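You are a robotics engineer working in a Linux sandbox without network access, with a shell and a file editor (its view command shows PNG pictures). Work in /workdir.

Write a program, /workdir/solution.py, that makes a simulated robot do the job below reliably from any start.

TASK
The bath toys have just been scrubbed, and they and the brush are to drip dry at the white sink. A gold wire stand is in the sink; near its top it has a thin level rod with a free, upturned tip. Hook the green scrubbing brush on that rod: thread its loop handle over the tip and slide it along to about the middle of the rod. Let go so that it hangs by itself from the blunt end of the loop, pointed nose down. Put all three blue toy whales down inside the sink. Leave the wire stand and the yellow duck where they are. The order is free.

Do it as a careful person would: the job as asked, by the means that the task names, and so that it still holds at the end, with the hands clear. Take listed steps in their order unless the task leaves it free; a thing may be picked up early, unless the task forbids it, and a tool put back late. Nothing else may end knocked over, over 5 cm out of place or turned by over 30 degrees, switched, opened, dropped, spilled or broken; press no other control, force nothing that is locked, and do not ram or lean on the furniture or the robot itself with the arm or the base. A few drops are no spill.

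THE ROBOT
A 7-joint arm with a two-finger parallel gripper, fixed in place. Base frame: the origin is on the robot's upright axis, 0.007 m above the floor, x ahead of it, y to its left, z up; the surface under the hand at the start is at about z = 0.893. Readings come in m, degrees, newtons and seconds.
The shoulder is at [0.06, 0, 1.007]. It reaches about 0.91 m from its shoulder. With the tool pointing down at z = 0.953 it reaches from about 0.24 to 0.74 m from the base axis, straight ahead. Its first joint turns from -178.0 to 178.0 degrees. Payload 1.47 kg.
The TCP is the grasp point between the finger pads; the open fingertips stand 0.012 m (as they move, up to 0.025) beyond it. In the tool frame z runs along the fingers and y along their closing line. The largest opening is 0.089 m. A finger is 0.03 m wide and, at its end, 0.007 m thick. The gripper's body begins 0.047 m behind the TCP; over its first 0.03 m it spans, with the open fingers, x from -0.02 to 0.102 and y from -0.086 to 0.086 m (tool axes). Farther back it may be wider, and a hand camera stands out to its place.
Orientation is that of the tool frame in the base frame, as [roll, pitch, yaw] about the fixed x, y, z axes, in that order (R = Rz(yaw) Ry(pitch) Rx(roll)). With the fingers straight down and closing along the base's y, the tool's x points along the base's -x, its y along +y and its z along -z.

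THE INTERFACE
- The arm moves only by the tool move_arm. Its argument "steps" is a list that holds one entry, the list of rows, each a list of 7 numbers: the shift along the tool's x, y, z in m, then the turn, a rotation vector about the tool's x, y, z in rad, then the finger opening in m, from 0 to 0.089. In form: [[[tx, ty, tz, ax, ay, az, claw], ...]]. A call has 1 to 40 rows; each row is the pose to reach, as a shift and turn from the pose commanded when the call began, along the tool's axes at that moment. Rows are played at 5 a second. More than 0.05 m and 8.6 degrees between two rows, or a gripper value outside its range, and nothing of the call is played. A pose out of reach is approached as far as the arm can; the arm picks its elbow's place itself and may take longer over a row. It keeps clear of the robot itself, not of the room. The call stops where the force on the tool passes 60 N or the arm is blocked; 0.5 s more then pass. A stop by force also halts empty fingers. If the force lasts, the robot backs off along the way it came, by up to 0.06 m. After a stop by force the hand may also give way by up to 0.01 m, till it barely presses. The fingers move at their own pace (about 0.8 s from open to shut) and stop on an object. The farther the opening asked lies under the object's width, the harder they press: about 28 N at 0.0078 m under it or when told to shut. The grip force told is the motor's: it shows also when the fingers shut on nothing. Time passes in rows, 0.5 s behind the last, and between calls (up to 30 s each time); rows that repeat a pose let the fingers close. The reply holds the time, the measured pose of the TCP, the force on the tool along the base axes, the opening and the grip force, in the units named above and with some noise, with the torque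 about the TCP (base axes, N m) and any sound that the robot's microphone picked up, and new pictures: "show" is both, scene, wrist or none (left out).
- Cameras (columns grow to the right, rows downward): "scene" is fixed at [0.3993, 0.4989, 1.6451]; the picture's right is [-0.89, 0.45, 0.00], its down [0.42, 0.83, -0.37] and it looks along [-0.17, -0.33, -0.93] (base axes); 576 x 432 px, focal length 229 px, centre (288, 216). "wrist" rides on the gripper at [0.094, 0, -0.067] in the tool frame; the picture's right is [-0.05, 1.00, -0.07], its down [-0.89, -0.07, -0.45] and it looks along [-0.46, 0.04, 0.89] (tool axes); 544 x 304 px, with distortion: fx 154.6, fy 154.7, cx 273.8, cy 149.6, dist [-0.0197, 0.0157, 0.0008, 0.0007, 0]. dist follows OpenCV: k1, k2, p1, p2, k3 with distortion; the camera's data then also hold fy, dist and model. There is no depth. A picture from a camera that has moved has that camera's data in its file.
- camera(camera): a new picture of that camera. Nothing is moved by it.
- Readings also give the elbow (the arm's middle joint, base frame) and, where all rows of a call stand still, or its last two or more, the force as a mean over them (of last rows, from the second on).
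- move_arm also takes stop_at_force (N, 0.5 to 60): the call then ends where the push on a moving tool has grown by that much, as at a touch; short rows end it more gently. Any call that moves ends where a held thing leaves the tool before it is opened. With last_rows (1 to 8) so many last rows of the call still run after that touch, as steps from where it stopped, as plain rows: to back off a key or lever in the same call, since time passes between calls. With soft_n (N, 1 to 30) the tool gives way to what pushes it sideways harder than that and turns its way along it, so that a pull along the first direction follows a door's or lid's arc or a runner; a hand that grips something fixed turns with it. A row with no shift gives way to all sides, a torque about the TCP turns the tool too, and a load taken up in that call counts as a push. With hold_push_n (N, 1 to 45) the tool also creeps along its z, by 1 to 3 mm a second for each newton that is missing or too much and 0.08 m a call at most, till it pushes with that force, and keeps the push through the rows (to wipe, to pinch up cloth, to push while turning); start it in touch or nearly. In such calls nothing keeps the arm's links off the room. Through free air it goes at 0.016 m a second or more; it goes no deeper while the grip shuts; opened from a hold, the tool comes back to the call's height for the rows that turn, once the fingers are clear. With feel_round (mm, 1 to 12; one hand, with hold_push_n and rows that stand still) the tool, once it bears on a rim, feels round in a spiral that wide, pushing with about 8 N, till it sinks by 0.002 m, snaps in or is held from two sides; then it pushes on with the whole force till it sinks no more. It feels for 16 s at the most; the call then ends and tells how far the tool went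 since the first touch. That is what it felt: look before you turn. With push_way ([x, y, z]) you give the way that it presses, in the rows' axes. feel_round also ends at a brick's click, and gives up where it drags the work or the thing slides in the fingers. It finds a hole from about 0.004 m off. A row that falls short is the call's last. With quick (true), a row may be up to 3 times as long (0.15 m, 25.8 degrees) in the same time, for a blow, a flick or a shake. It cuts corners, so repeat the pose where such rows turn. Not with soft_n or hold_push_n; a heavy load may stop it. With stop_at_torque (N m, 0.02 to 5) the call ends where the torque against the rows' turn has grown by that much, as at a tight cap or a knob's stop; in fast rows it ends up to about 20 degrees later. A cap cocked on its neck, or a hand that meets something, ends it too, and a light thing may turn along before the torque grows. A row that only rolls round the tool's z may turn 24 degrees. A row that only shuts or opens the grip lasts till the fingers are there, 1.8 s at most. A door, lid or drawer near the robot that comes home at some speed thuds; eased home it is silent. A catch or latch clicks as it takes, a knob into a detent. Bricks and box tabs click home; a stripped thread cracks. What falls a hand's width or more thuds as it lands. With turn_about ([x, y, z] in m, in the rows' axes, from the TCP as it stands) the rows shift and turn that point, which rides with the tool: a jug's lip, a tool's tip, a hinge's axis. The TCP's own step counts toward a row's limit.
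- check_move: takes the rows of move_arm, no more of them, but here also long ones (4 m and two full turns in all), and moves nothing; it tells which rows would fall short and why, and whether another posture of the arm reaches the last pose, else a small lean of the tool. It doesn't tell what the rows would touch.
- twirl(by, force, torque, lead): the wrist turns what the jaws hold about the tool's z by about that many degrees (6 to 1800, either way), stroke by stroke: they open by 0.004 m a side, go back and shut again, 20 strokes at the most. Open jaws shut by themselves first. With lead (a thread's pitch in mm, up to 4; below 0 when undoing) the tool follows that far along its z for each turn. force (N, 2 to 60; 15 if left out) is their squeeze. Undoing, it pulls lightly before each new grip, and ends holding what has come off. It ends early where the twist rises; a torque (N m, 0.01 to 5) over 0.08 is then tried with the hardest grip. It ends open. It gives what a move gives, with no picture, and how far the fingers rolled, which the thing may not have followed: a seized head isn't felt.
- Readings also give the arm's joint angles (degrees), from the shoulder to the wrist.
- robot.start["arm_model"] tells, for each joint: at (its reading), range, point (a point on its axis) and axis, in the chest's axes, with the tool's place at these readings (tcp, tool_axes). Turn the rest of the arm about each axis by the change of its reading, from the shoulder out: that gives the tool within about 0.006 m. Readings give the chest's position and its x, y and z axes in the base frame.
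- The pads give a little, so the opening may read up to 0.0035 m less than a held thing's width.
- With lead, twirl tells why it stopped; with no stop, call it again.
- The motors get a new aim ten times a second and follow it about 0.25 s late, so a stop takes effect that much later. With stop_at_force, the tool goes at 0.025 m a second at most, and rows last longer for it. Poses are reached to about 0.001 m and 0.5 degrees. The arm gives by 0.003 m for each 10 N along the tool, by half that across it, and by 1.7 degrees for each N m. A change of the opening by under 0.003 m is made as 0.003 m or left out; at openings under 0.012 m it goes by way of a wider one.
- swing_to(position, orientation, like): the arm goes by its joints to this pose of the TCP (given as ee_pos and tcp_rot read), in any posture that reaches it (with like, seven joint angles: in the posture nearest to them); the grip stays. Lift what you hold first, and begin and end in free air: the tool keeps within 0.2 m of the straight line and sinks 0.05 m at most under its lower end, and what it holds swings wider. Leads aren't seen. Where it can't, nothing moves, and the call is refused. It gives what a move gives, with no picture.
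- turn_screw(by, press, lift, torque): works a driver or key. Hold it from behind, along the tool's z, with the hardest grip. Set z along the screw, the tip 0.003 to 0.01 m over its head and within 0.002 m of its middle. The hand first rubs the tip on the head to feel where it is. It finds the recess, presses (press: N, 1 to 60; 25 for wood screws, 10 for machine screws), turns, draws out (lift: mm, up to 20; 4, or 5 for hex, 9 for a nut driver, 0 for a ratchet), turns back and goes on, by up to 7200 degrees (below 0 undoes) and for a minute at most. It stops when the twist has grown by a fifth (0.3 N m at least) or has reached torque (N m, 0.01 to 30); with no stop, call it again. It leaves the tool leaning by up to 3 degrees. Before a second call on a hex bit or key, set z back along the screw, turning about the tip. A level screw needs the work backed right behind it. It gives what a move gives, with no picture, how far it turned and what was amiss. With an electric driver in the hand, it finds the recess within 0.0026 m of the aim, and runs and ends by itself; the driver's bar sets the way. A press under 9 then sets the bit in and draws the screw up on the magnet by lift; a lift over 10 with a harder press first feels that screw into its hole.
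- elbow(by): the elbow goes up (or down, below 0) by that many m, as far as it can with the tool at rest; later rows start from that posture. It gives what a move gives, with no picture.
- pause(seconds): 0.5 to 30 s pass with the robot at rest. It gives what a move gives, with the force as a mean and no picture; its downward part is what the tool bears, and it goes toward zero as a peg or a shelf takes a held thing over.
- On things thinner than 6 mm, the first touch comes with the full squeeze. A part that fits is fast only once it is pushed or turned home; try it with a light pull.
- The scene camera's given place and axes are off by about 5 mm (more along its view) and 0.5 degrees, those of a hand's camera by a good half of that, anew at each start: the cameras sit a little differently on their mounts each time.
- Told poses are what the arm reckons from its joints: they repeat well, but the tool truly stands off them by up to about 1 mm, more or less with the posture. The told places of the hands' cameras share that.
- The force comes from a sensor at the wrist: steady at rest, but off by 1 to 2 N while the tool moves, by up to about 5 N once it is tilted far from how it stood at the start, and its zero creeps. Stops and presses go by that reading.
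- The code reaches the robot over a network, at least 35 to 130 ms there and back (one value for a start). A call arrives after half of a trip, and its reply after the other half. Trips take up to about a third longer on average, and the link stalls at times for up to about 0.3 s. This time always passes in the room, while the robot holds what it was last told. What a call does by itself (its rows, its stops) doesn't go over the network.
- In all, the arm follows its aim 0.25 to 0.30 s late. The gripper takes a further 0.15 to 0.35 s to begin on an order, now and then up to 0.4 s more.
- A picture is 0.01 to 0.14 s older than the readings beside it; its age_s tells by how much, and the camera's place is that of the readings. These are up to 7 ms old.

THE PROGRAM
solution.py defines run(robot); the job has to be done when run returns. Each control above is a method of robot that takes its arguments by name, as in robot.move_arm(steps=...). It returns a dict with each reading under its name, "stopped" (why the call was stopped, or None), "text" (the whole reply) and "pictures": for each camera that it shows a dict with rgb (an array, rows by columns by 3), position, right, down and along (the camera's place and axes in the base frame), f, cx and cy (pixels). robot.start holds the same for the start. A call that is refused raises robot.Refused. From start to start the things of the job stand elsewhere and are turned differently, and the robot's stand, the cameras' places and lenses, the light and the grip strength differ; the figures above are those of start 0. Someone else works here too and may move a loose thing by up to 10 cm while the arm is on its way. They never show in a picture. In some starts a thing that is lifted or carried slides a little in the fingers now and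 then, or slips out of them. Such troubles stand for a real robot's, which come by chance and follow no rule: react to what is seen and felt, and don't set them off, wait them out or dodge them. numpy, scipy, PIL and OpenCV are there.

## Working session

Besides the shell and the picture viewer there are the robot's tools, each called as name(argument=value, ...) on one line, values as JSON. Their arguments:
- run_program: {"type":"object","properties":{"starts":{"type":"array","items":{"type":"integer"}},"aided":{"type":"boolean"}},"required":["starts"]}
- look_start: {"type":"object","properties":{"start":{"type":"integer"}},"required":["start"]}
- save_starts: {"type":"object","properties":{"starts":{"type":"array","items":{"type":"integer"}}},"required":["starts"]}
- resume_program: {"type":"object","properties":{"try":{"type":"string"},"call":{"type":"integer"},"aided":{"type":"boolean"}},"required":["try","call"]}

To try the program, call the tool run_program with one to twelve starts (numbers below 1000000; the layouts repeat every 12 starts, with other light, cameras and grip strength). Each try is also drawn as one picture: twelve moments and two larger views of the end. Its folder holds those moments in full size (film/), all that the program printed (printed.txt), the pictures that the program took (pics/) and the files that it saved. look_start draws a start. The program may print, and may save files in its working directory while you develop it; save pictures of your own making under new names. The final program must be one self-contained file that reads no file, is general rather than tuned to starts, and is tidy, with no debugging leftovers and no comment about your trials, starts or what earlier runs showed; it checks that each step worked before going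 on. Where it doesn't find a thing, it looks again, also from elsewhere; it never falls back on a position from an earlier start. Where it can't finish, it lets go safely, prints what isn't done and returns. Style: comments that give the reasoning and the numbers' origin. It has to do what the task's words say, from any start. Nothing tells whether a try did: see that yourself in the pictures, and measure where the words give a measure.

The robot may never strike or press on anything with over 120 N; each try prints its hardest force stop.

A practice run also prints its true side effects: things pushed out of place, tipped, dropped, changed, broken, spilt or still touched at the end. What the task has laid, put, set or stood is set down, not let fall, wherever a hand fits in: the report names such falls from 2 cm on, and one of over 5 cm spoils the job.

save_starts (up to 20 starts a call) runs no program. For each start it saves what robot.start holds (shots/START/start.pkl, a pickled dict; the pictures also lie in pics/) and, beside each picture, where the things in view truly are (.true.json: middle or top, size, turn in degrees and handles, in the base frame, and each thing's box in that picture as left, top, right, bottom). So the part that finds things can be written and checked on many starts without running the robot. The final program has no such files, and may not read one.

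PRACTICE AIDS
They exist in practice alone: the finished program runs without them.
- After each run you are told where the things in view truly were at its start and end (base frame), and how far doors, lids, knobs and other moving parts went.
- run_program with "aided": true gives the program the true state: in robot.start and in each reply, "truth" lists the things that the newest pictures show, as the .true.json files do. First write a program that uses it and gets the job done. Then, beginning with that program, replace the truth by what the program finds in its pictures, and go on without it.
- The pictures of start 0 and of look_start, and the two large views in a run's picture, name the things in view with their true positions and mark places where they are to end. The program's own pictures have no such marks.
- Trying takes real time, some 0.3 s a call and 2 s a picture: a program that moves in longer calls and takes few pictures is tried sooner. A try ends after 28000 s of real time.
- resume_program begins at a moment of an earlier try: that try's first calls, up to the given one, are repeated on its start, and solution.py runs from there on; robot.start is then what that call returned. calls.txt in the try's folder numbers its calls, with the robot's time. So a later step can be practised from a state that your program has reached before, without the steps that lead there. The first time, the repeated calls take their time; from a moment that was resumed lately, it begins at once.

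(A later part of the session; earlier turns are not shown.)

```bash
cd /workdir && cat dev/parts/60_planning.py; cat dev/debug_tail.py dev/smoke.py
```

```text
# ---------------------------------------------------------------- planning

def skin(balls):
    """Points about 7 mm apart on the balls' surfaces (on golden-angle spirals)."""
    points = []
    for *centre, radius in balls:
        count = int(np.clip(4 * np.pi * (radius / 0.007) ** 2, 6, 500))
        z, angle = np.linspace(-1, 1, count), np.arange(count) * 137.5 * DEG
        ring = np.sqrt(1 - z ** 2)
        points.append(centre + radius * np.column_stack([ring * np.cos(angle), ring * np.sin(angle), z]))
    return np.vstack(points)


class Planner:
    """Rates postures and ways by how near they come to furniture, clutter and loose things.

    A cost of about 1 is a touch. Costs are soft, as the clutter's hull is larger than the clutter.
    """

    def __init__(self, arm, room, clutter, solids, random):
        self.arm, self.room, self.random = arm, room, random
        foot = np.where(clutter[:, 1] > SINK_SIDE, 0, SINK_FLOOR)
        columns = [(clutter - down * UP)[clutter[:, 2] - down > foot] for down in np.arange(0, TALLEST, 0.012)]
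        self.tree = cKDTree(np.vstack([room(np.vstack(columns)), skin(np.vstack([PEDESTAL, *solids]))]))

    def distance(self, points):
        distance = self.tree.query(points, eps=0.1, distance_upper_bound=0.11)[0]
        local = self.room.inv(points).astype(np.float32)
        for box in FURNITURE.astype(np.float32):
            x, y, z = (np.maximum(low - local[..., k], local[..., k] - high) for k, (low, high) in enumerate(box))
            outside = np.sqrt(x.clip(0) ** 2 + y.clip(0) ** 2 + z.clip(0) ** 2)
            distance = np.minimum(distance, outside + np.maximum(np.maximum(x, y), z).clip(max=0))
        return distance

    def risk(self, q, hand, berth=0.0):
        """The cost of each posture. A fingertip wants 7 mm of room, the arm 30 mm, plus the berth."""
        centres, radii = self.arm.bulk(q, hand)
        gaps = self.distance(centres) - radii
        # The hand's bulky parts also have to clear the upper arm and the forearm.
        bulky = (np.arange(len(radii)) >= len(LINKS)) & (radii > 0.015)
        own = np.linalg.norm(centres[:, bulky, None] - centres[:, None, :11], axis=3) - radii[:11]
        gaps[:, bulky] = np.minimum(gaps[:, bulky], own.min(axis=2) - radii[bulky] + berth)
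        return (1 - gaps / (0.004 + 0.6 * radii + berth)).clip(0) ** 3 @ (radii / 0.03)

    def rate(self, way, hand, cost, q):
        """Follow batches of tool poses, one after the other, from `q`: the postures and the total costs."""
        cost, q, postures = np.array(cost, float), np.array(np.broadcast_to(q, (len(cost), 7))), []
        for poses in way:
            alive = np.flatnonzero(cost < np.inf)
            if len(alive):
                solved, reached = self.arm.solve(poses[alive].p, poses[alive].R, q[alive])
                if postures:  # a large change of posture on a short way means a singular one nearby
                    cost[alive] += 3 * (np.abs(solved - q[alive]).max(axis=1) - 0.5).clip(0)
                else:  # the elbow up and the wrist unturned leave most room for later corrections
                    cost[alive] += 0.08 * solved[:, 2] ** 2 + 0.03 * solved[:, 4] ** 2
                cost[alive] += (np.abs(solved[:, 6]) - 150 * DEG).clip(0) + (42 * DEG - solved[:, 3]).clip(0)
                q[alive] = solved
                cost[alive[~reached]] = np.inf
                cost[alive[reached]] += self.risk(solved[reached], hand)
            postures.append(q.copy())
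        return np.stack(postures, axis=1), cost

    def search(self, make, size, first=700):
        """The cheapest plan that `make` gives for `size` numbers between -1 and 1 each.

        `make` turns a batch of such numbers into (ways, postures, costs). The best of a random
        draw are bred by differential evolution, the longer the dearer they still are.
        """
        draw = self.random
        x = draw.uniform(-1, 1, (first, size))
        cost = make(*x.T)[2]
        for generation in range(45):
            order = np.argsort(cost)[:36]
            x, cost = x[order], cost[order]
            if cost[0] < 0.015 * generation or cost[-1] < 1.02 * cost[0]:
                break
            parent, a, b = x[(len(x) * draw.random((3, 100)) ** [[2], [1], [1]]).astype(int)]
            young = parent + draw.uniform(0.3, 1, (100, 1)) * (a - b) * (draw.random(a.shape) < 0.85)
            young = (young + draw.normal(0, 0.1 / (1 + generation), a.shape)).clip(-1, 1)
            x, cost = np.vstack([x, young]), np.r_[cost, make(*young.T)[2]]
        way, postures, cost = make(*x[[np.argmin(cost)]].T)
        return Plan([poses[0] for poses in way], postures[0], cost[0])

    def waypoints(self, start, goal, count=160):
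        """Postures that may be of use between two others: raised and drawn in, or high and in between."""
        draw = self.random.uniform
        via = start + (goal - start) * draw(-0.6, 1.6, (count, 1)).clip(0, 1)
        high = via.copy()
        high[:, 0] += self.random.normal(0, 0.15, count)
        high[:, 1], high[:, 3] = draw(-0.5, 0.5, count), draw(0.9, 1.7, count)
        high[:, [2, 4]] *= draw(0, 1, (count, 1))
        high[:, 5] = np.pi - high[:, 1] - high[:, 3] - draw(0, 0.8, count)  # the tool down or tilted outward
        via[::2] += (high - via)[::2] * draw(0.2, 1.3, (count // 2, 1)).clip(max=1)
        p, R, _, _ = self.arm.forward(via[1::2])
        p += draw([-0.06, -0.06, 0.03], [0.06, 0.06, 0.3], p.shape)
        p[:, :2] -= (p - self.arm.shoulder)[:, :2] * draw(0, 0.2, (len(p), 1))
        via[1::2] = self.arm.solve(p, R, via[1::2], 10)[0]
        return via.clip(self.arm.low, self.arm.high)

    def route(self, start, goal, hand, laden):
        """Postures that lead from start to goal by straight joint moves, and the worst risk on the way."""
        def rate_leg(a, b):
            length = np.linalg.norm((b - a) * LEVERS)
            q = np.linspace(a, b, int(length / 0.035) + 3)
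            # The berth shrinks towards both ends, which lie close to the work.
            from_ends = np.minimum(np.abs(q - start).max(axis=1), np.abs(q - goal).max(axis=1))
            risk = self.risk(q, hand, np.minimum(0.06 * from_ends, 0.03)[:, None]) * (from_ends > 0)
            over_floor = np.mean(self.room.inv(self.arm.forward(q)[0])[:, 0] < SINK_X[0])
            return risk.sum() + laden * length * over_floor, risk.max()  # wet things go over the counter

        direct = rate_leg(start, goal)
        if direct[0] < 0.03:
            return [goal], direct[1]
        via = self.waypoints(start, goal)
        nodes = np.vstack([start, via[np.argsort(self.risk(via, hand, 0.03).round(1), kind="stable")[:70]], goal])
        for power, stop in ((2, 0.001), (1, 0.04)):  # first by short hops, then by short cuts among these
            costs = stop + 0.3 * np.linalg.norm((nodes - nodes[:, None]) * LEVERS, axis=2) ** power
            risks, legs = {}, [None]
            while not all(leg in risks for leg in legs):  # only what looks cheapest is looked into
                for a, b in set(legs) - set(risks) - {None}:
                    cost, risk = rate_leg(nodes[a], nodes[b])
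                    costs[a, b] = costs[b, a] = costs[a, b] + cost
                    risks[a, b] = risks[b, a] = risk
                before, path = dijkstra(costs, indices=0, return_predecessors=True)[1], [len(nodes) - 1]
                while path[0]:
                    path.insert(0, before[path[0]])
                legs = list(zip(path, path[1:]))
            nodes = nodes[path]
        return nodes[1:], max(risks[leg] for leg in legs)


class Plan(NamedTuple):
    way: list  # tool poses
    postures: np.ndarray  # one for each pose
    cost: float


def tool_down(yaw, pitch, roll, flip):
    """Tool axes that point down and close along y, with the camera on the +x side (-x if flipped),
    rolled about x, pitched to point towards +x, and then yawed."""
    return turn("z", yaw) @ turn("y", -pitch) @ turn("x", roll + np.pi) @ turn("z", np.pi * flip)


def lookout(arm, bearing, reach, height, tilt, roll):
    """The posture with the TCP so far out and so high, the tool tilted outward and the wrist rolled."""
    tcp = np.r_[arm.shoulder[:2] + (reach, 0), height]
    q = arm.solve(tcp, tool_down(0, tilt, 0, 0), np.radians([0, -20, 0, 90, 0, 60, 0]))[0][0]
    return np.r_[q[0] + bearing, q[1:6], roll]


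def survey_postures(arm, room, roll, shift):
    """Two rows of lookouts along sink and counter, which keep the fingers 5 cm over the stand.

    In the first the camera is on the robot's side and looks outward; in the second it is on the
    wall's side and looks down. The farther out a lookout is, the more the tool has to tilt.
    """
    postures = []
    for x, ys, ahead, reaches, tilts, height, wrist in (
            (-0.33, np.linspace(-0.15, 0.79, 6), 0.09, (0.34, 0.42, 0.6), (0, 0, 20), 0.39, roll),
            (-0.12, np.linspace(0.8, -0.15, 7), -0.04, (0.44, 0.5, 0.68), (28, 28, 40), 0.37, 0)):
        for y in ys:
            over = room((x, y + shift, 0)) - arm.shoulder
            reach = np.clip(np.hypot(*over[:2]) + ahead, reaches[0], reaches[-1])
            postures.append(lookout(arm, np.arctan2(over[1], over[0]), reach, room.p[2] + height,
                                    np.interp(reach, reaches, tilts) * DEG, wrist))
    return postures


def picking_way(tools):
    """From the grip back to where the hand hovers over the thing."""
    back = unit(UP - 0.5 * tools.R[..., 2])
    return [tools.nudged(distance * back) for distance in (0, 0.03, 0.075)]


def body_grips(whale, yaw, pitch, roll, flip):
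    """Tool poses across the whale's body, and their costs."""
    yaw, roll = 0.8 * yaw, 0.4 * roll
    tools = Pose(whale.pose.p, tool_down(heading(whale.pose) + yaw, pitch, roll, flip))
    # The fingertips go 12 mm past the body's middle, or as far as leaves 6 mm under them.
    lift = (np.abs(tools.R[:, 2]) @ [0.015, 0.034, 0.012] + 0.006 - WHALE_REST * whale.scale).clip(0)
    # A pad (15 mm to either side) must not meet a fluke: squeezed askew, the whale creeps and pops out.
    flukes = [tools.inv(whale.pose((FLUKES + (0, y, 0)) * whale.scale)) for y in (-0.012, 0.012)]
    snag = (0.026 - np.abs(flukes)[..., 0].min(axis=0)).clip(0)
    return ((tools @ Pose((0, 0, -0.011))).nudged(np.outer(lift, UP)),
            2 * yaw ** 2 + 0.5 * pitch ** 2 + roll ** 2 + 0.5 * (lift / 0.009) ** 4 + (snag * yaw / 0.001) ** 2)


def fluke_grips(whale, yaw, pitch, roll, flip):
    """The same across its flukes, slanting towards its head: the whale then hangs 5 cm lower."""
    axes = tool_down(heading(whale.pose) + 0.2 * yaw, 0.8 * pitch - 0.55, 0.2 * roll, flip)
    return (Pose(whale.pose(FLUKES * whale.scale), axes) @ Pose((0, 0, -0.015)),
            1 + yaw ** 2 + pitch ** 2 + roll ** 2)


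def hanging_way(stand, held, swing):
    """Tool poses for a brush held so: before the tip, at it, past it, at the middle, lowered, and backed off."""
    way = [on_rod(stand, along, LOOP_MIDDLE, swing) @ held.inv for along in (-0.125, -0.075, -0.052, 0)]
    way.append(on_rod(stand, 0, LOOP_END, swing) @ held.inv)
    return way + [way[-1] @ Pose((0, 0, -0.085))]


def rate_hanging(planner, stand, held, swing, swivel, cost=0):
    way = hanging_way(stand, held, 0.25 * swing)
    hand = planner.arm.hand(BRUSHES.opening)
    return way, *planner.rate(way, hand, cost + swing ** 2, planner.arm.seeds(way[0], swivel))


def plan_brush(planner, brush, stand):
    """Plans for taking the brush and for hanging it up.

    The grip is on the loop's bar, pitched towards the nose, so that the hand hangs it up from above.
    The camera is at the blunt end: from there it sees how the loop lies against the rod.
    """
    def make(along, pitch, roll, swivel, swing, later_swivel):
        pitch, roll = (20 + 25 * pitch) * DEG, 0.2 * roll
        grips = Pose(BAR + np.outer(along + 1, [0.006, 0, 0]), tool_down(0, pitch, roll, True))
        grips = grips @ Pose((0, 0, -0.013))  # the fingertips stay out of the rod's way
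        cost = 1.5 * (pitch - 20 * DEG) ** 2 + 20 * roll ** 2 + 0.02 * along ** 2
        way = picking_way(brush.pose @ grips)
        postures, cost = planner.rate(way, hand, cost, planner.arm.seeds(way[0], swivel))
        return way, postures, rate_hanging(planner, stand, grips.inv, swing, later_swivel, cost)[2]

    hand = planner.arm.hand(BRUSHES.opening)
    taking = planner.search(make, 6)
    held = taking.way[0].inv @ brush.pose
    return taking, planner.search(lambda swing, swivel: rate_hanging(planner, stand, held, swing, swivel), 2, 300)


def plan_setting_down(planner, held, opening):
    """A way from free floor of the sink up to over its rim, for a whale held so."""
    room = planner.room

    def make(x, y, yaw, tilt_x, tilt_y, swivel, short, out_x, out_y):
        spots = np.column_stack([np.interp(x, (-1, 1), SINK_X), SINK_SIDE * y, np.full_like(x, SINK_FLOOR)])
        # Only where rim and stand leave the wrist no room does the hand stop short of the floor.
        short = 0.035 * short.clip(0)
        whales = Pose(room(spots), tool_down(4 * yaw, 0, 0, 0) @ held.R).nudged(
            np.outer(short, UP), 0.65 * np.column_stack([tilt_x, tilt_y, 0 * x]))
        whales = whales.nudged(np.outer(depth_below(whales.R, WHALE), UP))
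        # A whale that is let go on its nose rocks back onto its belly; leaning sideways it may roll over.
        cost = 2 * (1 - whales.R[:, 2, 2]) + 2 * whales.R[:, 2, 1] ** 2 + 100 * short + 150 * (short - 0.012).clip(0)
        for part, need in (((0, 0, 0), 0.045), ((0.038, 0, 0.025), 0.025)):  # room for body and tail
            over = np.column_stack([whales(part)[:, :2], room(spots)[:, 2] + 0.045])
            cost += 30 * (1 - planner.distance(over) / need).clip(0) ** 2
        cost += 100 * (0.075 - np.linalg.norm((spots - DRAIN[0, :3])[:, :2], axis=1)).clip(0)
        out = np.column_stack([0.08 * out_x, 0.08 * out_y, 0 * x])
        cost += 0.05 * (out_x ** 2 + out_y ** 2)
        way = [(whales @ held.inv).nudged(share * (out + 0.4 * UP)) for share in np.linspace(0, 1, 8) ** 1.3]
        return way, *planner.rate(way, hand, cost, planner.arm.seeds(way[0], swivel))

    hand = planner.arm.hand(opening)
    plan = planner.search(make, 9, 1500)
    return min([plan] + [planner.search(make, 9, 3000) for _ in range(2) if plan.cost > 2], key=lambda p: p.cost)


def plan_whale(planner, whale):
    """Plans for taking the whale and for setting it down: by its body, or by its flukes if that leaves more room."""
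    def make(yaw, pitch, roll, side, swivel):
        tools, cost = grips(whale, yaw, pitch, roll, side < 0)
        way = picking_way(tools)
        return way, *planner.rate(way, hand, cost, planner.arm.seeds(tools, swivel))

    hand, choices = planner.arm.hand(WHALES.opening), {}
    for grips, opening in ((body_grips, 0.066), (fluke_grips, 0.044)):
        taking = planner.search(make, 5)
        leaving = plan_setting_down(planner, taking.way[0].inv @ whale.pose, opening)
        choices[taking.cost + leaving.cost] = taking, leaving
        if min(choices) < 1.5:
            break
    return choices[min(choices)]


# ======== DEV ONLY
import pickle as _pk, time as _tm, traceback as _tb
np.set_printoptions(precision=3, suppress=True, linewidth=220)
def _strip(r): return {**r, 'pictures': {c: {k: v for k, v in p.items() if k != 'rgb'} for c, p in r.get('pictures', {}).items()}}
class _Rec:
    def __init__(s, robot): s.r = robot; s.start = robot.start; s.Refused = robot.Refused; s.log = []
    def __getattr__(s, name):
        def call(**kw):
            try: r = getattr(s.r, name)(**kw)
            except s.Refused as e:
                s.log.append((name, kw, str(e))); print('   REFUSED', name, e); raise
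            s.log.append((name, kw, _strip(r)))
            if name != 'camera':
                x = ''
                if name == 'swing_to': x = 'dq %s' % np.round(np.array(r['joint angles']) - kw['like']).astype(int)
                print('   #%d t%.0f %s p%s q%s F%s w%.4f %s %s' % (len(s.log), r['t'], name[:5], np.array(r['ee_pos']), np.round(r['joint angles']).astype(int), r['force'], r['gripper_width'], x, (r['stopped'] or '')[:90]))
            return r
        return call
def _fmt(t, room=None):
    P = t.pose if room is None else room.inv @ t.pose
    return '%s %s rpy%s s%.2f m%.2f' % (t.kind.name, P.p, Rotation.from_matrix(P.R).as_euler('xyz', degrees=True).round().astype(int), t.scale, t.match)
def _wrap(name, show, owner=None):
    f = getattr(owner, name) if owner else globals()[name]
    def g(*a, **k):
        t = _tm.process_time(); _depth[0] += not owner
        try: r = f(*a, **k)
        finally: _depth[0] -= not owner
        if not _depth[0]: print(' %s [%.1fs]' % (name, _tm.process_time() - t), show(r, *a))
        return r
    setattr(owner, name, g) if owner else globals().__setitem__(name, g)
_depth = [0]
def _gaps(P, q, w):
    c, r = P.arm.bulk(q, P.arm.hand(w)); g = (P.distance(c) - r).min(0) * 1000; n = len(LINKS)
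    return 'arm %d(#%d) hand %d fing %d' % (g[:n].min(), g[:n].argmin(), g[n:][r[n:] > .012].min(), g[n:][r[n:] < .012].min())
_wrap('fit_outline', lambda r, v, t, *_: _fmt(r) + ' d%s a%s' % ((t.pose.inv(r.pose.p) * 1000).round(1), Rotation.from_matrix(t.pose.R.T @ r.pose.R).as_rotvec(degrees=True).round(1)))
_wrap('find_at', lambda r, v, k, p: _fmt(r) + ' d%s' % ((r.pose.p - p) * 1000).round())
_wrap('find_things', lambda r, *a: '\n     '.join([''] + [_fmt(t) for t in r]))
_wrap('find_hanging', lambda r, v, st: _fmt(r, st))
for _n in ('refine_room', 'refine_stand'): _wrap(_n, lambda r, *a: '%s yaw %.1f share %.2f' % (r[0].p, heading(r[0]) / DEG, r[1]))
for _n in ('plan_whale', 'plan_brush'):
    _wrap(_n, lambda rr, P, *a: ' || '.join('cost %.2f room%s z%s %s' % (r.cost, P.room.inv(r.way[0].p), (P.room.R.T @ r.way[0].R[:, 2]).round(2), _gaps(P, r.postures, 0.06)) for r in rr))
_wrap('route', lambda r, *a: '%d risk %.2f' % (len(r[0]), r[1]), Planner)
_run = run
def run(robot):
    import contextlib, io
    rec = _Rec(robot); out = io.StringIO()
    try:
        with contextlib.redirect_stdout(out): _run(rec)
    except Exception: print('CRASH', _tb.format_exc()[-400:], file=out)
    finally:
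        print('\n'.join(l for l in out.getvalue().split('\n') if not l.startswith(' ')))
        open('log.txt', 'w').write(out.getvalue())
        _pk.dump((_strip(robot.start), rec.log), open('calls.pkl', 'wb'))
# replay a run's calls as long as they agree, then go on with ideal kinematics and stubbed close-up vision
import sys,os;sys.path[:0]=['/workdir/dev','/workdir'];os.chdir('/tmp')
import solution as so,numpy as np;from rl import *
class R:
    replay=True
    class Refused(Exception):pass
    def __init__(s,run): s.start,s.L=runlog(run);s.n=0;s.r=dict(s.start);s.arm=so.Arm(s.start,so.Pose());s.live=False
    def rec(s,name,kw):
        if not s.live and s.n<len(s.L) and s.L[s.n][0]==name:
            k=s.L[s.n][1];same=name=='camera' or (np.allclose(k['position'],kw['position'],atol=0.04) if name=='swing_to' else np.allclose(k['steps'][0][-1],kw['steps'][0][-1],atol=0.02))
            if same:
                s.n+=1;r=s.L[s.n-1][2]
                if isinstance(r,str):raise s.Refused(r)
                s.r.update(r)
                if name=='camera':s.pic=r['pictures']
                return r
        if not s.live:
            print('LIVE from',s.n);s.live=True
            so.fit_outline=lambda v,t,*a,**k:so.Thing(t.kind,t.pose,t.scale,.9);so.refine_stand=lambda v,st,*a:(st,.9);so.Job.take_stock=lambda *a:None
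    def at(s,q,**k):
        t=s.arm.pose(q);s.r.update({'ee_pos':t.p,'tcp_rot':so.Rotation.from_matrix(t.R).as_euler('xyz',degrees=True),'joint angles':np.degrees(q),'stopped':None,**k});return dict(s.r)
    def camera(s,**kw): return s.rec('camera',kw) or {**s.r,'pictures':s.pic}
    def pause(s,**kw): return s.rec('pause',kw) or dict(s.r)
    def swing_to(s,**kw): return s.rec('swing_to',kw) or s.at(np.radians(kw['like']))
    def move_arm(s,**kw):
        r=s.rec('move_arm',kw)
        if r:return r
        rows=np.array(kw['steps'][0]);d=np.diff(np.vstack([np.zeros(7),rows]),axis=0)
        assert len(rows)<=40 and np.linalg.norm(d[:,:3],axis=1).max()<.05 and np.linalg.norm(d[:,3:6],axis=1).max()<.15 and 0<=rows[:,6].min() and rows[:,6].max()<=.089
        q=np.radians(s.r['joint angles']);t=s.arm.pose(q)
        for row in rows: g=t@so.Pose().nudged(row[:3],row[3:6]);q=s.arm.solve(g.p,g.R,q)[0][0]
        return s.at(q,gripper_width=rows[-1,6] or 0.03,stopped='the force on the tool changed' if 0<np.linalg.norm(d[0,:3])<.0016 and len(rows)>5 else None)
so.run(R(sys.argv[1]))
```

```bash
cd /workdir && cat dev/stats.py | head -50; python3 dev/stats.py 016 2>&1 | tail -40; python3 -m pyflakes solution.py 2>&1 | head; awk 'length>120' solution.py | wc -l
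```

```text
# stats.py RUNPREFIX: margins of the checks
import sys,re,glob,pickle;sys.path[:0]=['/workdir','/workdir/dev']
import numpy as np
def vec(s):return np.array(s.split(),float)
for d in sorted(glob.glob(f'runs/{sys.argv[1]}*'),key=lambda d:int(d.split('start')[1])):
    T=open(d+'/log.txt').read();s,L=pickle.load(open(d+'/calls.pkl','rb'));o=d[5:]
    m=re.findall(r'refine_room .*?\] \[(.*?)\] yaw (\S+) share (\S+)',T)[-1];room=vec(m[0])
    st=re.findall(r'refine_stand .*?\] \[(.*?)\] yaw (\S+) share (\S+)\n find_h',T)
    if 'truth' in s:
        tr={t['name']:t for r in [s]+[l[2] for l in L[:36] if not isinstance(l[2],str)] for t in r['truth']};k=tr['utility sink'];a=tr['roll stand arm']
        o+=' room%s stand%s'%(((room-(*k['centre'][:2],k['foot_top_z'][1]+.04))*1000).round().astype(int),((vec(st[0][0])-a['top'])*1000).round().astype(int))
    o+=' sh %s/%s'%(m[2],min(x[2] for x in st))
    c=re.findall(r'brush .* m(\S+) d.*\n refine_stand .*?\] \[(.*?)\] yaw (\S+) share (\S+)',T)
    if c:
        tips=np.array([vec(x[-3])[:2]-.068*np.array([np.cos(np.radians(float(x[-2]))),np.sin(np.radians(float(x[-2])))]) for x in [st[0]]+c])
        o+=' | hand %s sh %s tip %d'%(min(x[0] for x in c),min(x[3] for x in c),1000*np.linalg.norm(np.diff(tips,axis=0),axis=1).max())
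    o+=' | rows '+','.join(re.findall(r'stopped in row (\d+): the force',T))
    o+=' | w '+','.join(w[3:5] for w in re.findall(r'w(0\.\d+) +\n plan_setting',T))
    lk=re.findall(r'fit_outline \S+ whale \[.{10,14} 0\.9\d* *\].* m(\S+)',T);o+=' look '+min(lk or ['-'])
    o+=' set '+min(re.findall(r'fit_standing.* m(\S+)',T) or ['-'])
    f=T[T.rindex('find_hanging'):].split('find_things');o+=' | end '+','.join(x[2:] for x in re.findall(r' m(0\S+)',f[0]+f[1]))
    print(o)
016_start24 room[0 0 0] stand[1 1 0] sh 0.96/0.72 | hand 0.93 sh 0.73 tip 1 | rows 12,13,11,14 | w  look 0.88 set - | end 90,74,70,69
016_start25 room[-1 -3 -5] stand[ 1 -2 -4] sh 0.93/0.79 | hand 0.91 sh 0.80 tip 4 | rows 10,10,10,9 | w  look 0.86 set - | end 90,61,59,57,36
016_start26 room[-1  0  3] stand[0 0 3] sh 0.96/0.80 | hand 0.90 sh 0.75 tip 2 | rows 13,11,13,11 | w  look 0.87 set - | end 90,77,74,72
016_start27 room[-1 -1  0] stand[ 0 -1  0] sh 0.96/0.72 | hand 0.95 sh 0.64 tip 2 | rows 11,13,12,9 | w  look 0.80 set - | end 89,77,71,71
016_start28 room[-2  1  0] stand[0 0 0] sh 0.94/0.70 | hand 0.87 sh 0.80 tip 12 | rows 15,12,12,11,13,8 | w  look 0.85 set - | end 90,62,61,58,26,25,24,17
016_start29 room[-1 -1  0] stand[ 1 -1 -1] sh 0.93/0.70 | hand 0.94 sh 0.76 tip 3 | rows 11,15,13,15 | w  look 0.80 set - | end 92,71,69,65
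016_start30 room[ 0  0 -1] stand[ 0 -1 -2] sh 0.91/0.74 | hand 0.95 sh 0.74 tip 2 | rows 10,12,8,11 | w  look 0.77 set - | end 93,76,68,64
016_start31 room[-1  0 -5] stand[ 1  2 -6] sh 0.95/0.74 | hand 0.95 sh 0.80 tip 5 | rows 6,13,12,11 | w  look 0.87 set - | end 88,79,78,76
016_start32 room[-1  5  2] stand[0 1 1] sh 0.93/0.70 | hand 0.92 sh 0.78 tip 3 | rows 13,14,10,11 | w  look 0.68 set - | end 88,82,78,72
016_start33 room[ 0  1 -2] stand[ 0  0 -1] sh 0.96/0.77 | hand 0.93 sh 0.78 tip 1 | rows 8,11,11,11 | w  look 0.86 set - | end 90,77,77,66
016_start34 room[-2 -1 -3] stand[ 0  0 -1] sh 0.93/0.75 | hand 0.93 sh 0.77 tip 3 | rows 10,16,15,14 | w  look 0.82 set - | end 88,61,60
016_start35 room[-2 -2  2] stand[-1  0  4] sh 0.94/0.73 | hand 0.93 sh 0.75 tip 3 | rows 12,12,13,10 | w  look 0.88 set - | end 88,76,67,59
python3.13: No module named pyflakes
0
```

```bash
cd /workdir && grep -v '^   #' runs/016_start32/log.txt | cut -c1-170 | sed -n 14,50p; grep -h fit_outline runs/016_start*/log.txt runs/012_start*/log.txt | grep -o ' \(whale\|brush\) .* m[01]\.[0-9]*' | sed 's/\[.*m/ /' | sort | uniq -c | sort -k2,2 -k3,3n | awk '$3<0.86'
```

```text
 find_things [0.4s] 
     brush [0.572 0.053 0.906] rpy[ 0  0 38] s1.00 m0.93
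     brush [0.596 0.619 0.906] rpy[ 0  0 81] s1.00 m0.54
 plan_brush [1.0s] cost 0.04 room[-0.063  0.373  0.088] z[ 0.21  0.22 -0.95] arm 208(#20) hand 103 fing 64 || cost 0.03 room[-0.272  0.177  0.165] z[ 0.09 -0.85 -0.52] ar
 route [0.1s] 2 risk 0.00
 fit_outline [0.0s] brush [0.572 0.049 0.907] rpy[ 0  0 38] s1.00 m0.91 d[-1.8 -3.2  0.9] a[ 0.1 -0.  -0.1]
 fit_outline [0.0s] brush [0.574 0.051 0.907] rpy[ 0  0 38] s1.00 m0.92 d[2.7 0.2 0.3] a[0.1 0.  0.1]
 fit_outline [0.0s] brush [0.572 0.048 0.907] rpy[ 0  0 39] s1.00 m0.92 d[-3.5 -0.7  0.7] a[ 0.  -0.1  0.1]
 fit_outline [0.0s] brush [0.57  0.047 0.907] rpy[ 0  0 38] s1.00 m0.95 d[-2.1  0.2  0.6] a[-0.2 -0.  -0.3]
 route [0.2s] 2 risk 0.00
Looking again: the arm was stopped (the held thing left the tool; the commanded pose is now the measured one).
 route [0.1s] 2 risk 0.00
 refine_stand [0.1s] [ 0.479 -0.161  1.09 ] yaw 1.6 share 0.79
 find_hanging [0.1s] brush [-0.04  -0.035 -0.063] rpy[ 0 76 90] s1.00 m0.00
 find_things [0.1s] 
 find_things [2.9s] 
     whale [0.506 0.366 0.926] rpy[ 0  0 -7] s0.97 m0.88
     whale [0.577 0.497 0.926] rpy[  0   0 101] s1.05 m0.88
     whale [0.632 0.299 0.926] rpy[ 0  0 91] s1.00 m0.86
     whale [0.785 0.126 0.927] rpy[   0    0 -168] s1.10 m0.62
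     whale [0.799 0.26  0.927] rpy[  0   0 137] s1.10 m0.61
     whale [0.717 0.275 0.929] rpy[ -61   10 -168] s1.12 m0.59
     whale [0.688 0.139 0.926] rpy[  0   0 103] s1.02 m0.56
 find_things [0.4s] 
     brush [0.544 0.036 0.907] rpy[ 0  0 53] s1.00 m0.94
     brush [0.597 0.623 0.907] rpy[  0   0 -92] s1.00 m0.54
 plan_brush [1.8s] cost 0.04 room[-0.092  0.354  0.088] z[ 0.21  0.34 -0.92] arm 201(#20) hand 75 fing 64 || cost 0.02 room[-0.271  0.177  0.167] z[ 0.1  -0.79 -0.61] arm
 route [0.1s] 3 risk 0.00
 fit_outline [0.0s] brush [0.546 0.034 0.907] rpy[ 0  0 53] s1.00 m0.91 d[-0.7 -3.   0.4] a[-0.   0.  -0.4]
 fit_outline [0.0s] brush [0.545 0.034 0.908] rpy[ 0  0 53] s1.00 m0.93 d[-0.4  0.1  0.8] a[-0.   0.  -0.3]
 fit_outline [0.0s] brush [0.547 0.035 0.906] rpy[ 0  0 53] s1.00 m0.90 d[ 2.5 -0.7 -0.7] a[0.  0.1 0.5]
 fit_outline [0.0s] brush [0.545 0.032 0.907] rpy[ 0  0 52] s1.00 m0.93 d[-4.   0.  -0.1] a[-0.2  0.  -0.9]
 route [0.3s] 2 risk 0.00
 fit_outline [0.0s] brush [ 0.358 -0.21   1.05 ] rpy[-4 71 90] s1.00 m0.96 d[ 5.3 -3.2 -5.6] a[-2.3 -4.6 -0.7]
 refine_stand [0.0s] [ 0.48  -0.162  1.083] yaw 2.1 share 0.93
 fit_outline [0.0s] brush [ 0.355 -0.205  1.059] rpy[-3 79 88] s1.00 m0.92 d[ 3.  -2.7 -3.2] a[-1.5 -1.5 -1.3]
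 refine_stand [0.0s] [ 0.48  -0.163  1.084] yaw 2.4 share 0.93
      1  brush  0.78
      1  brush  0.81
      1  brush  0.82
      2  brush  0.83
      1  brush  0.84
      4  brush  0.85
      1  whale  0.57
      2  whale  0.58
      4  whale  0.59
     11  whale  0.60
     15  whale  0.61
     19  whale  0.62
     16  whale  0.63
     14  whale  0.64
     15  whale  0.65
     11  whale  0.66
     18  whale  0.67
      5  whale  0.68
      3  whale  0.69
      3  whale  0.70
      4  whale  0.71
      3  whale  0.72
      7  whale  0.73
     11  whale  0.74
      7  whale  0.75
     25  whale  0.76
      9  whale  0.77
     20  whale  0.78
     14  whale  0.79
     19  whale  0.80
     14  whale  0.81
     10  whale  0.82
     10  whale  0.83
     13  whale  0.84
     14  whale  0.85
```

```bash
cd /workdir && grep -B8 -A3 "Looking again" runs/016_start32/log.txt | cut -c1-220; echo; grep -B8 -A3 "Looking again" runs/012_start20/log.txt | cut -c1-220; grep -A2 "find_things" runs/012_start20/log.txt | grep brush
```

```text
   #43 t60 move_ p[0.577 0.053 1.025] q[  8  -2  -6 115  13  55 138] F[-0.1, 0.2, 0.1] w0.0600  
 fit_outline [0.0s] brush [0.572 0.048 0.907] rpy[ 0  0 39] s1.00 m0.92 d[-3.5 -0.7  0.7] a[ 0.  -0.1  0.1]
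   #45 t62 move_ p[0.578 0.051 0.996] q[  8  -1  -6 118  15  50 135] F[-0.1, 0.2, 0.0] w0.0600  
 fit_outline [0.0s] brush [0.57  0.047 0.907] rpy[ 0  0 38] s1.00 m0.95 d[-2.1  0.2  0.6] a[-0.2 -0.  -0.3]
   #47 t64 move_ p[0.578 0.051 0.996] q[  8  -1  -6 118  15  50 135] F[-0.1, 0.7, 0.2] w0.0261  
   #48 t65 move_ p[0.572 0.047 1.069] q[  7  -4  -6 109  12  62 138] F[-0.1, 0.4, -1.8] w0.0261  
 route [0.2s] 2 risk 0.00
   #49 t67 swing p[0.522 0.006 1.132] q[  4 -14  -8 109  11  71 135] F[-0.1, 0.0, 0.8] w0.0000 dq [ 0  1  1  1  0 -3  0] the held thing left the tool; the commanded pose is now the measured one
Looking again: the arm was stopped (the held thing left the tool; the commanded pose is now the measured one).
 route [0.1s] 2 risk 0.00
   #50 t69 swing p[ 0.434 -0.238  1.284] q[-30  -6  -5  73   4  99 151] F[0.0, 0.5, 0.3] w0.0000 dq [ 2  0 -2  0  0  0  0] 
   #51 t71 swing p[ 0.285 -0.539  1.149] q[-66  38  -4  32   3 112 167] F[0.2, 0.0, 0.2] w0.0000 dq [ 2  0 -4  0  3  0 -1] 

   #41 t54 move_ p[0.569 0.047 1.067] q[  5  -7  -4 114  16  57 134] F[-0.1, 0.2, -0.5] w0.0599  
 fit_outline [0.0s] brush [0.573 0.05  0.904] rpy[ 0  0 38] s1.00 m0.95 d[ 0.3  0.1 -0. ] a[ 0.1 -0.   0.1]
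   #43 t58 move_ p[0.575 0.051 1.022] q[  5  -5  -4 119  18  50 133] F[-0.3, 0.3, -0.4] w0.0599  
 fit_outline [0.0s] brush [0.572 0.05  0.904] rpy[ 0  0 38] s1.00 m0.95 d[-0.7 -0.2  0.4] a[ 0.   0.  -0.2]
   #45 t59 move_ p[0.576 0.052 0.992] q[  5  -3  -4 122  19  46 131] F[-0.1, 0.1, -0.5] w0.0599  
 fit_outline [0.0s] brush [0.572 0.05  0.904] rpy[ 0  0 39] s1.00 m0.94 d[0.2 0.7 0. ] a[0.1 0.  0.2]
   #47 t61 move_ p[0.576 0.052 0.992] q[  5  -3  -4 122  19  46 131] F[-0.7, 0.0, -0.3] w0.0259  
   #48 t63 move_ p[0.569 0.046 1.067] q[  4  -7  -4 114  16  57 134] F[-0.2, 0.4, -0.5] w0.0000  stopped in row 5: the held thing left the tool; the commanded pose is now the measured one
Looking again: the brush has slipped out.
 route [0.1s] 2 risk 0.00
   #49 t65 swing p[ 0.588 -0.26   1.279] q[-25   8  -5  66   8  77 147] F[0.5, 0.2, 0.7] w0.0000 dq [ 3  0 -3 -1  1  0 -1] 
   #50 t66 swing p[ 0.291 -0.538  1.169] q[-65  36  -5  32   3 110 167] F[0.0, -0.1, 0.1] w0.0000 dq [ 2 -1 -5  1  3 -1 -1] 
     brush [0.572 0.05  0.904] rpy[ 0  0 39] s1.00 m0.94
     brush [0.599 0.617 0.903] rpy[ 0  0 81] s1.00 m0.51
     brush [0.59  0.055 0.904] rpy[ 0  0 24] s1.00 m0.95
     brush [0.602 0.639 0.904] rpy[  0   0 -93] s1.00 m0.56
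     brush [0.606 0.643 0.904] rpy[  0   0 -98] s1.00 m0.56
The brush hangs on the rod and the whales are in the sink.
```

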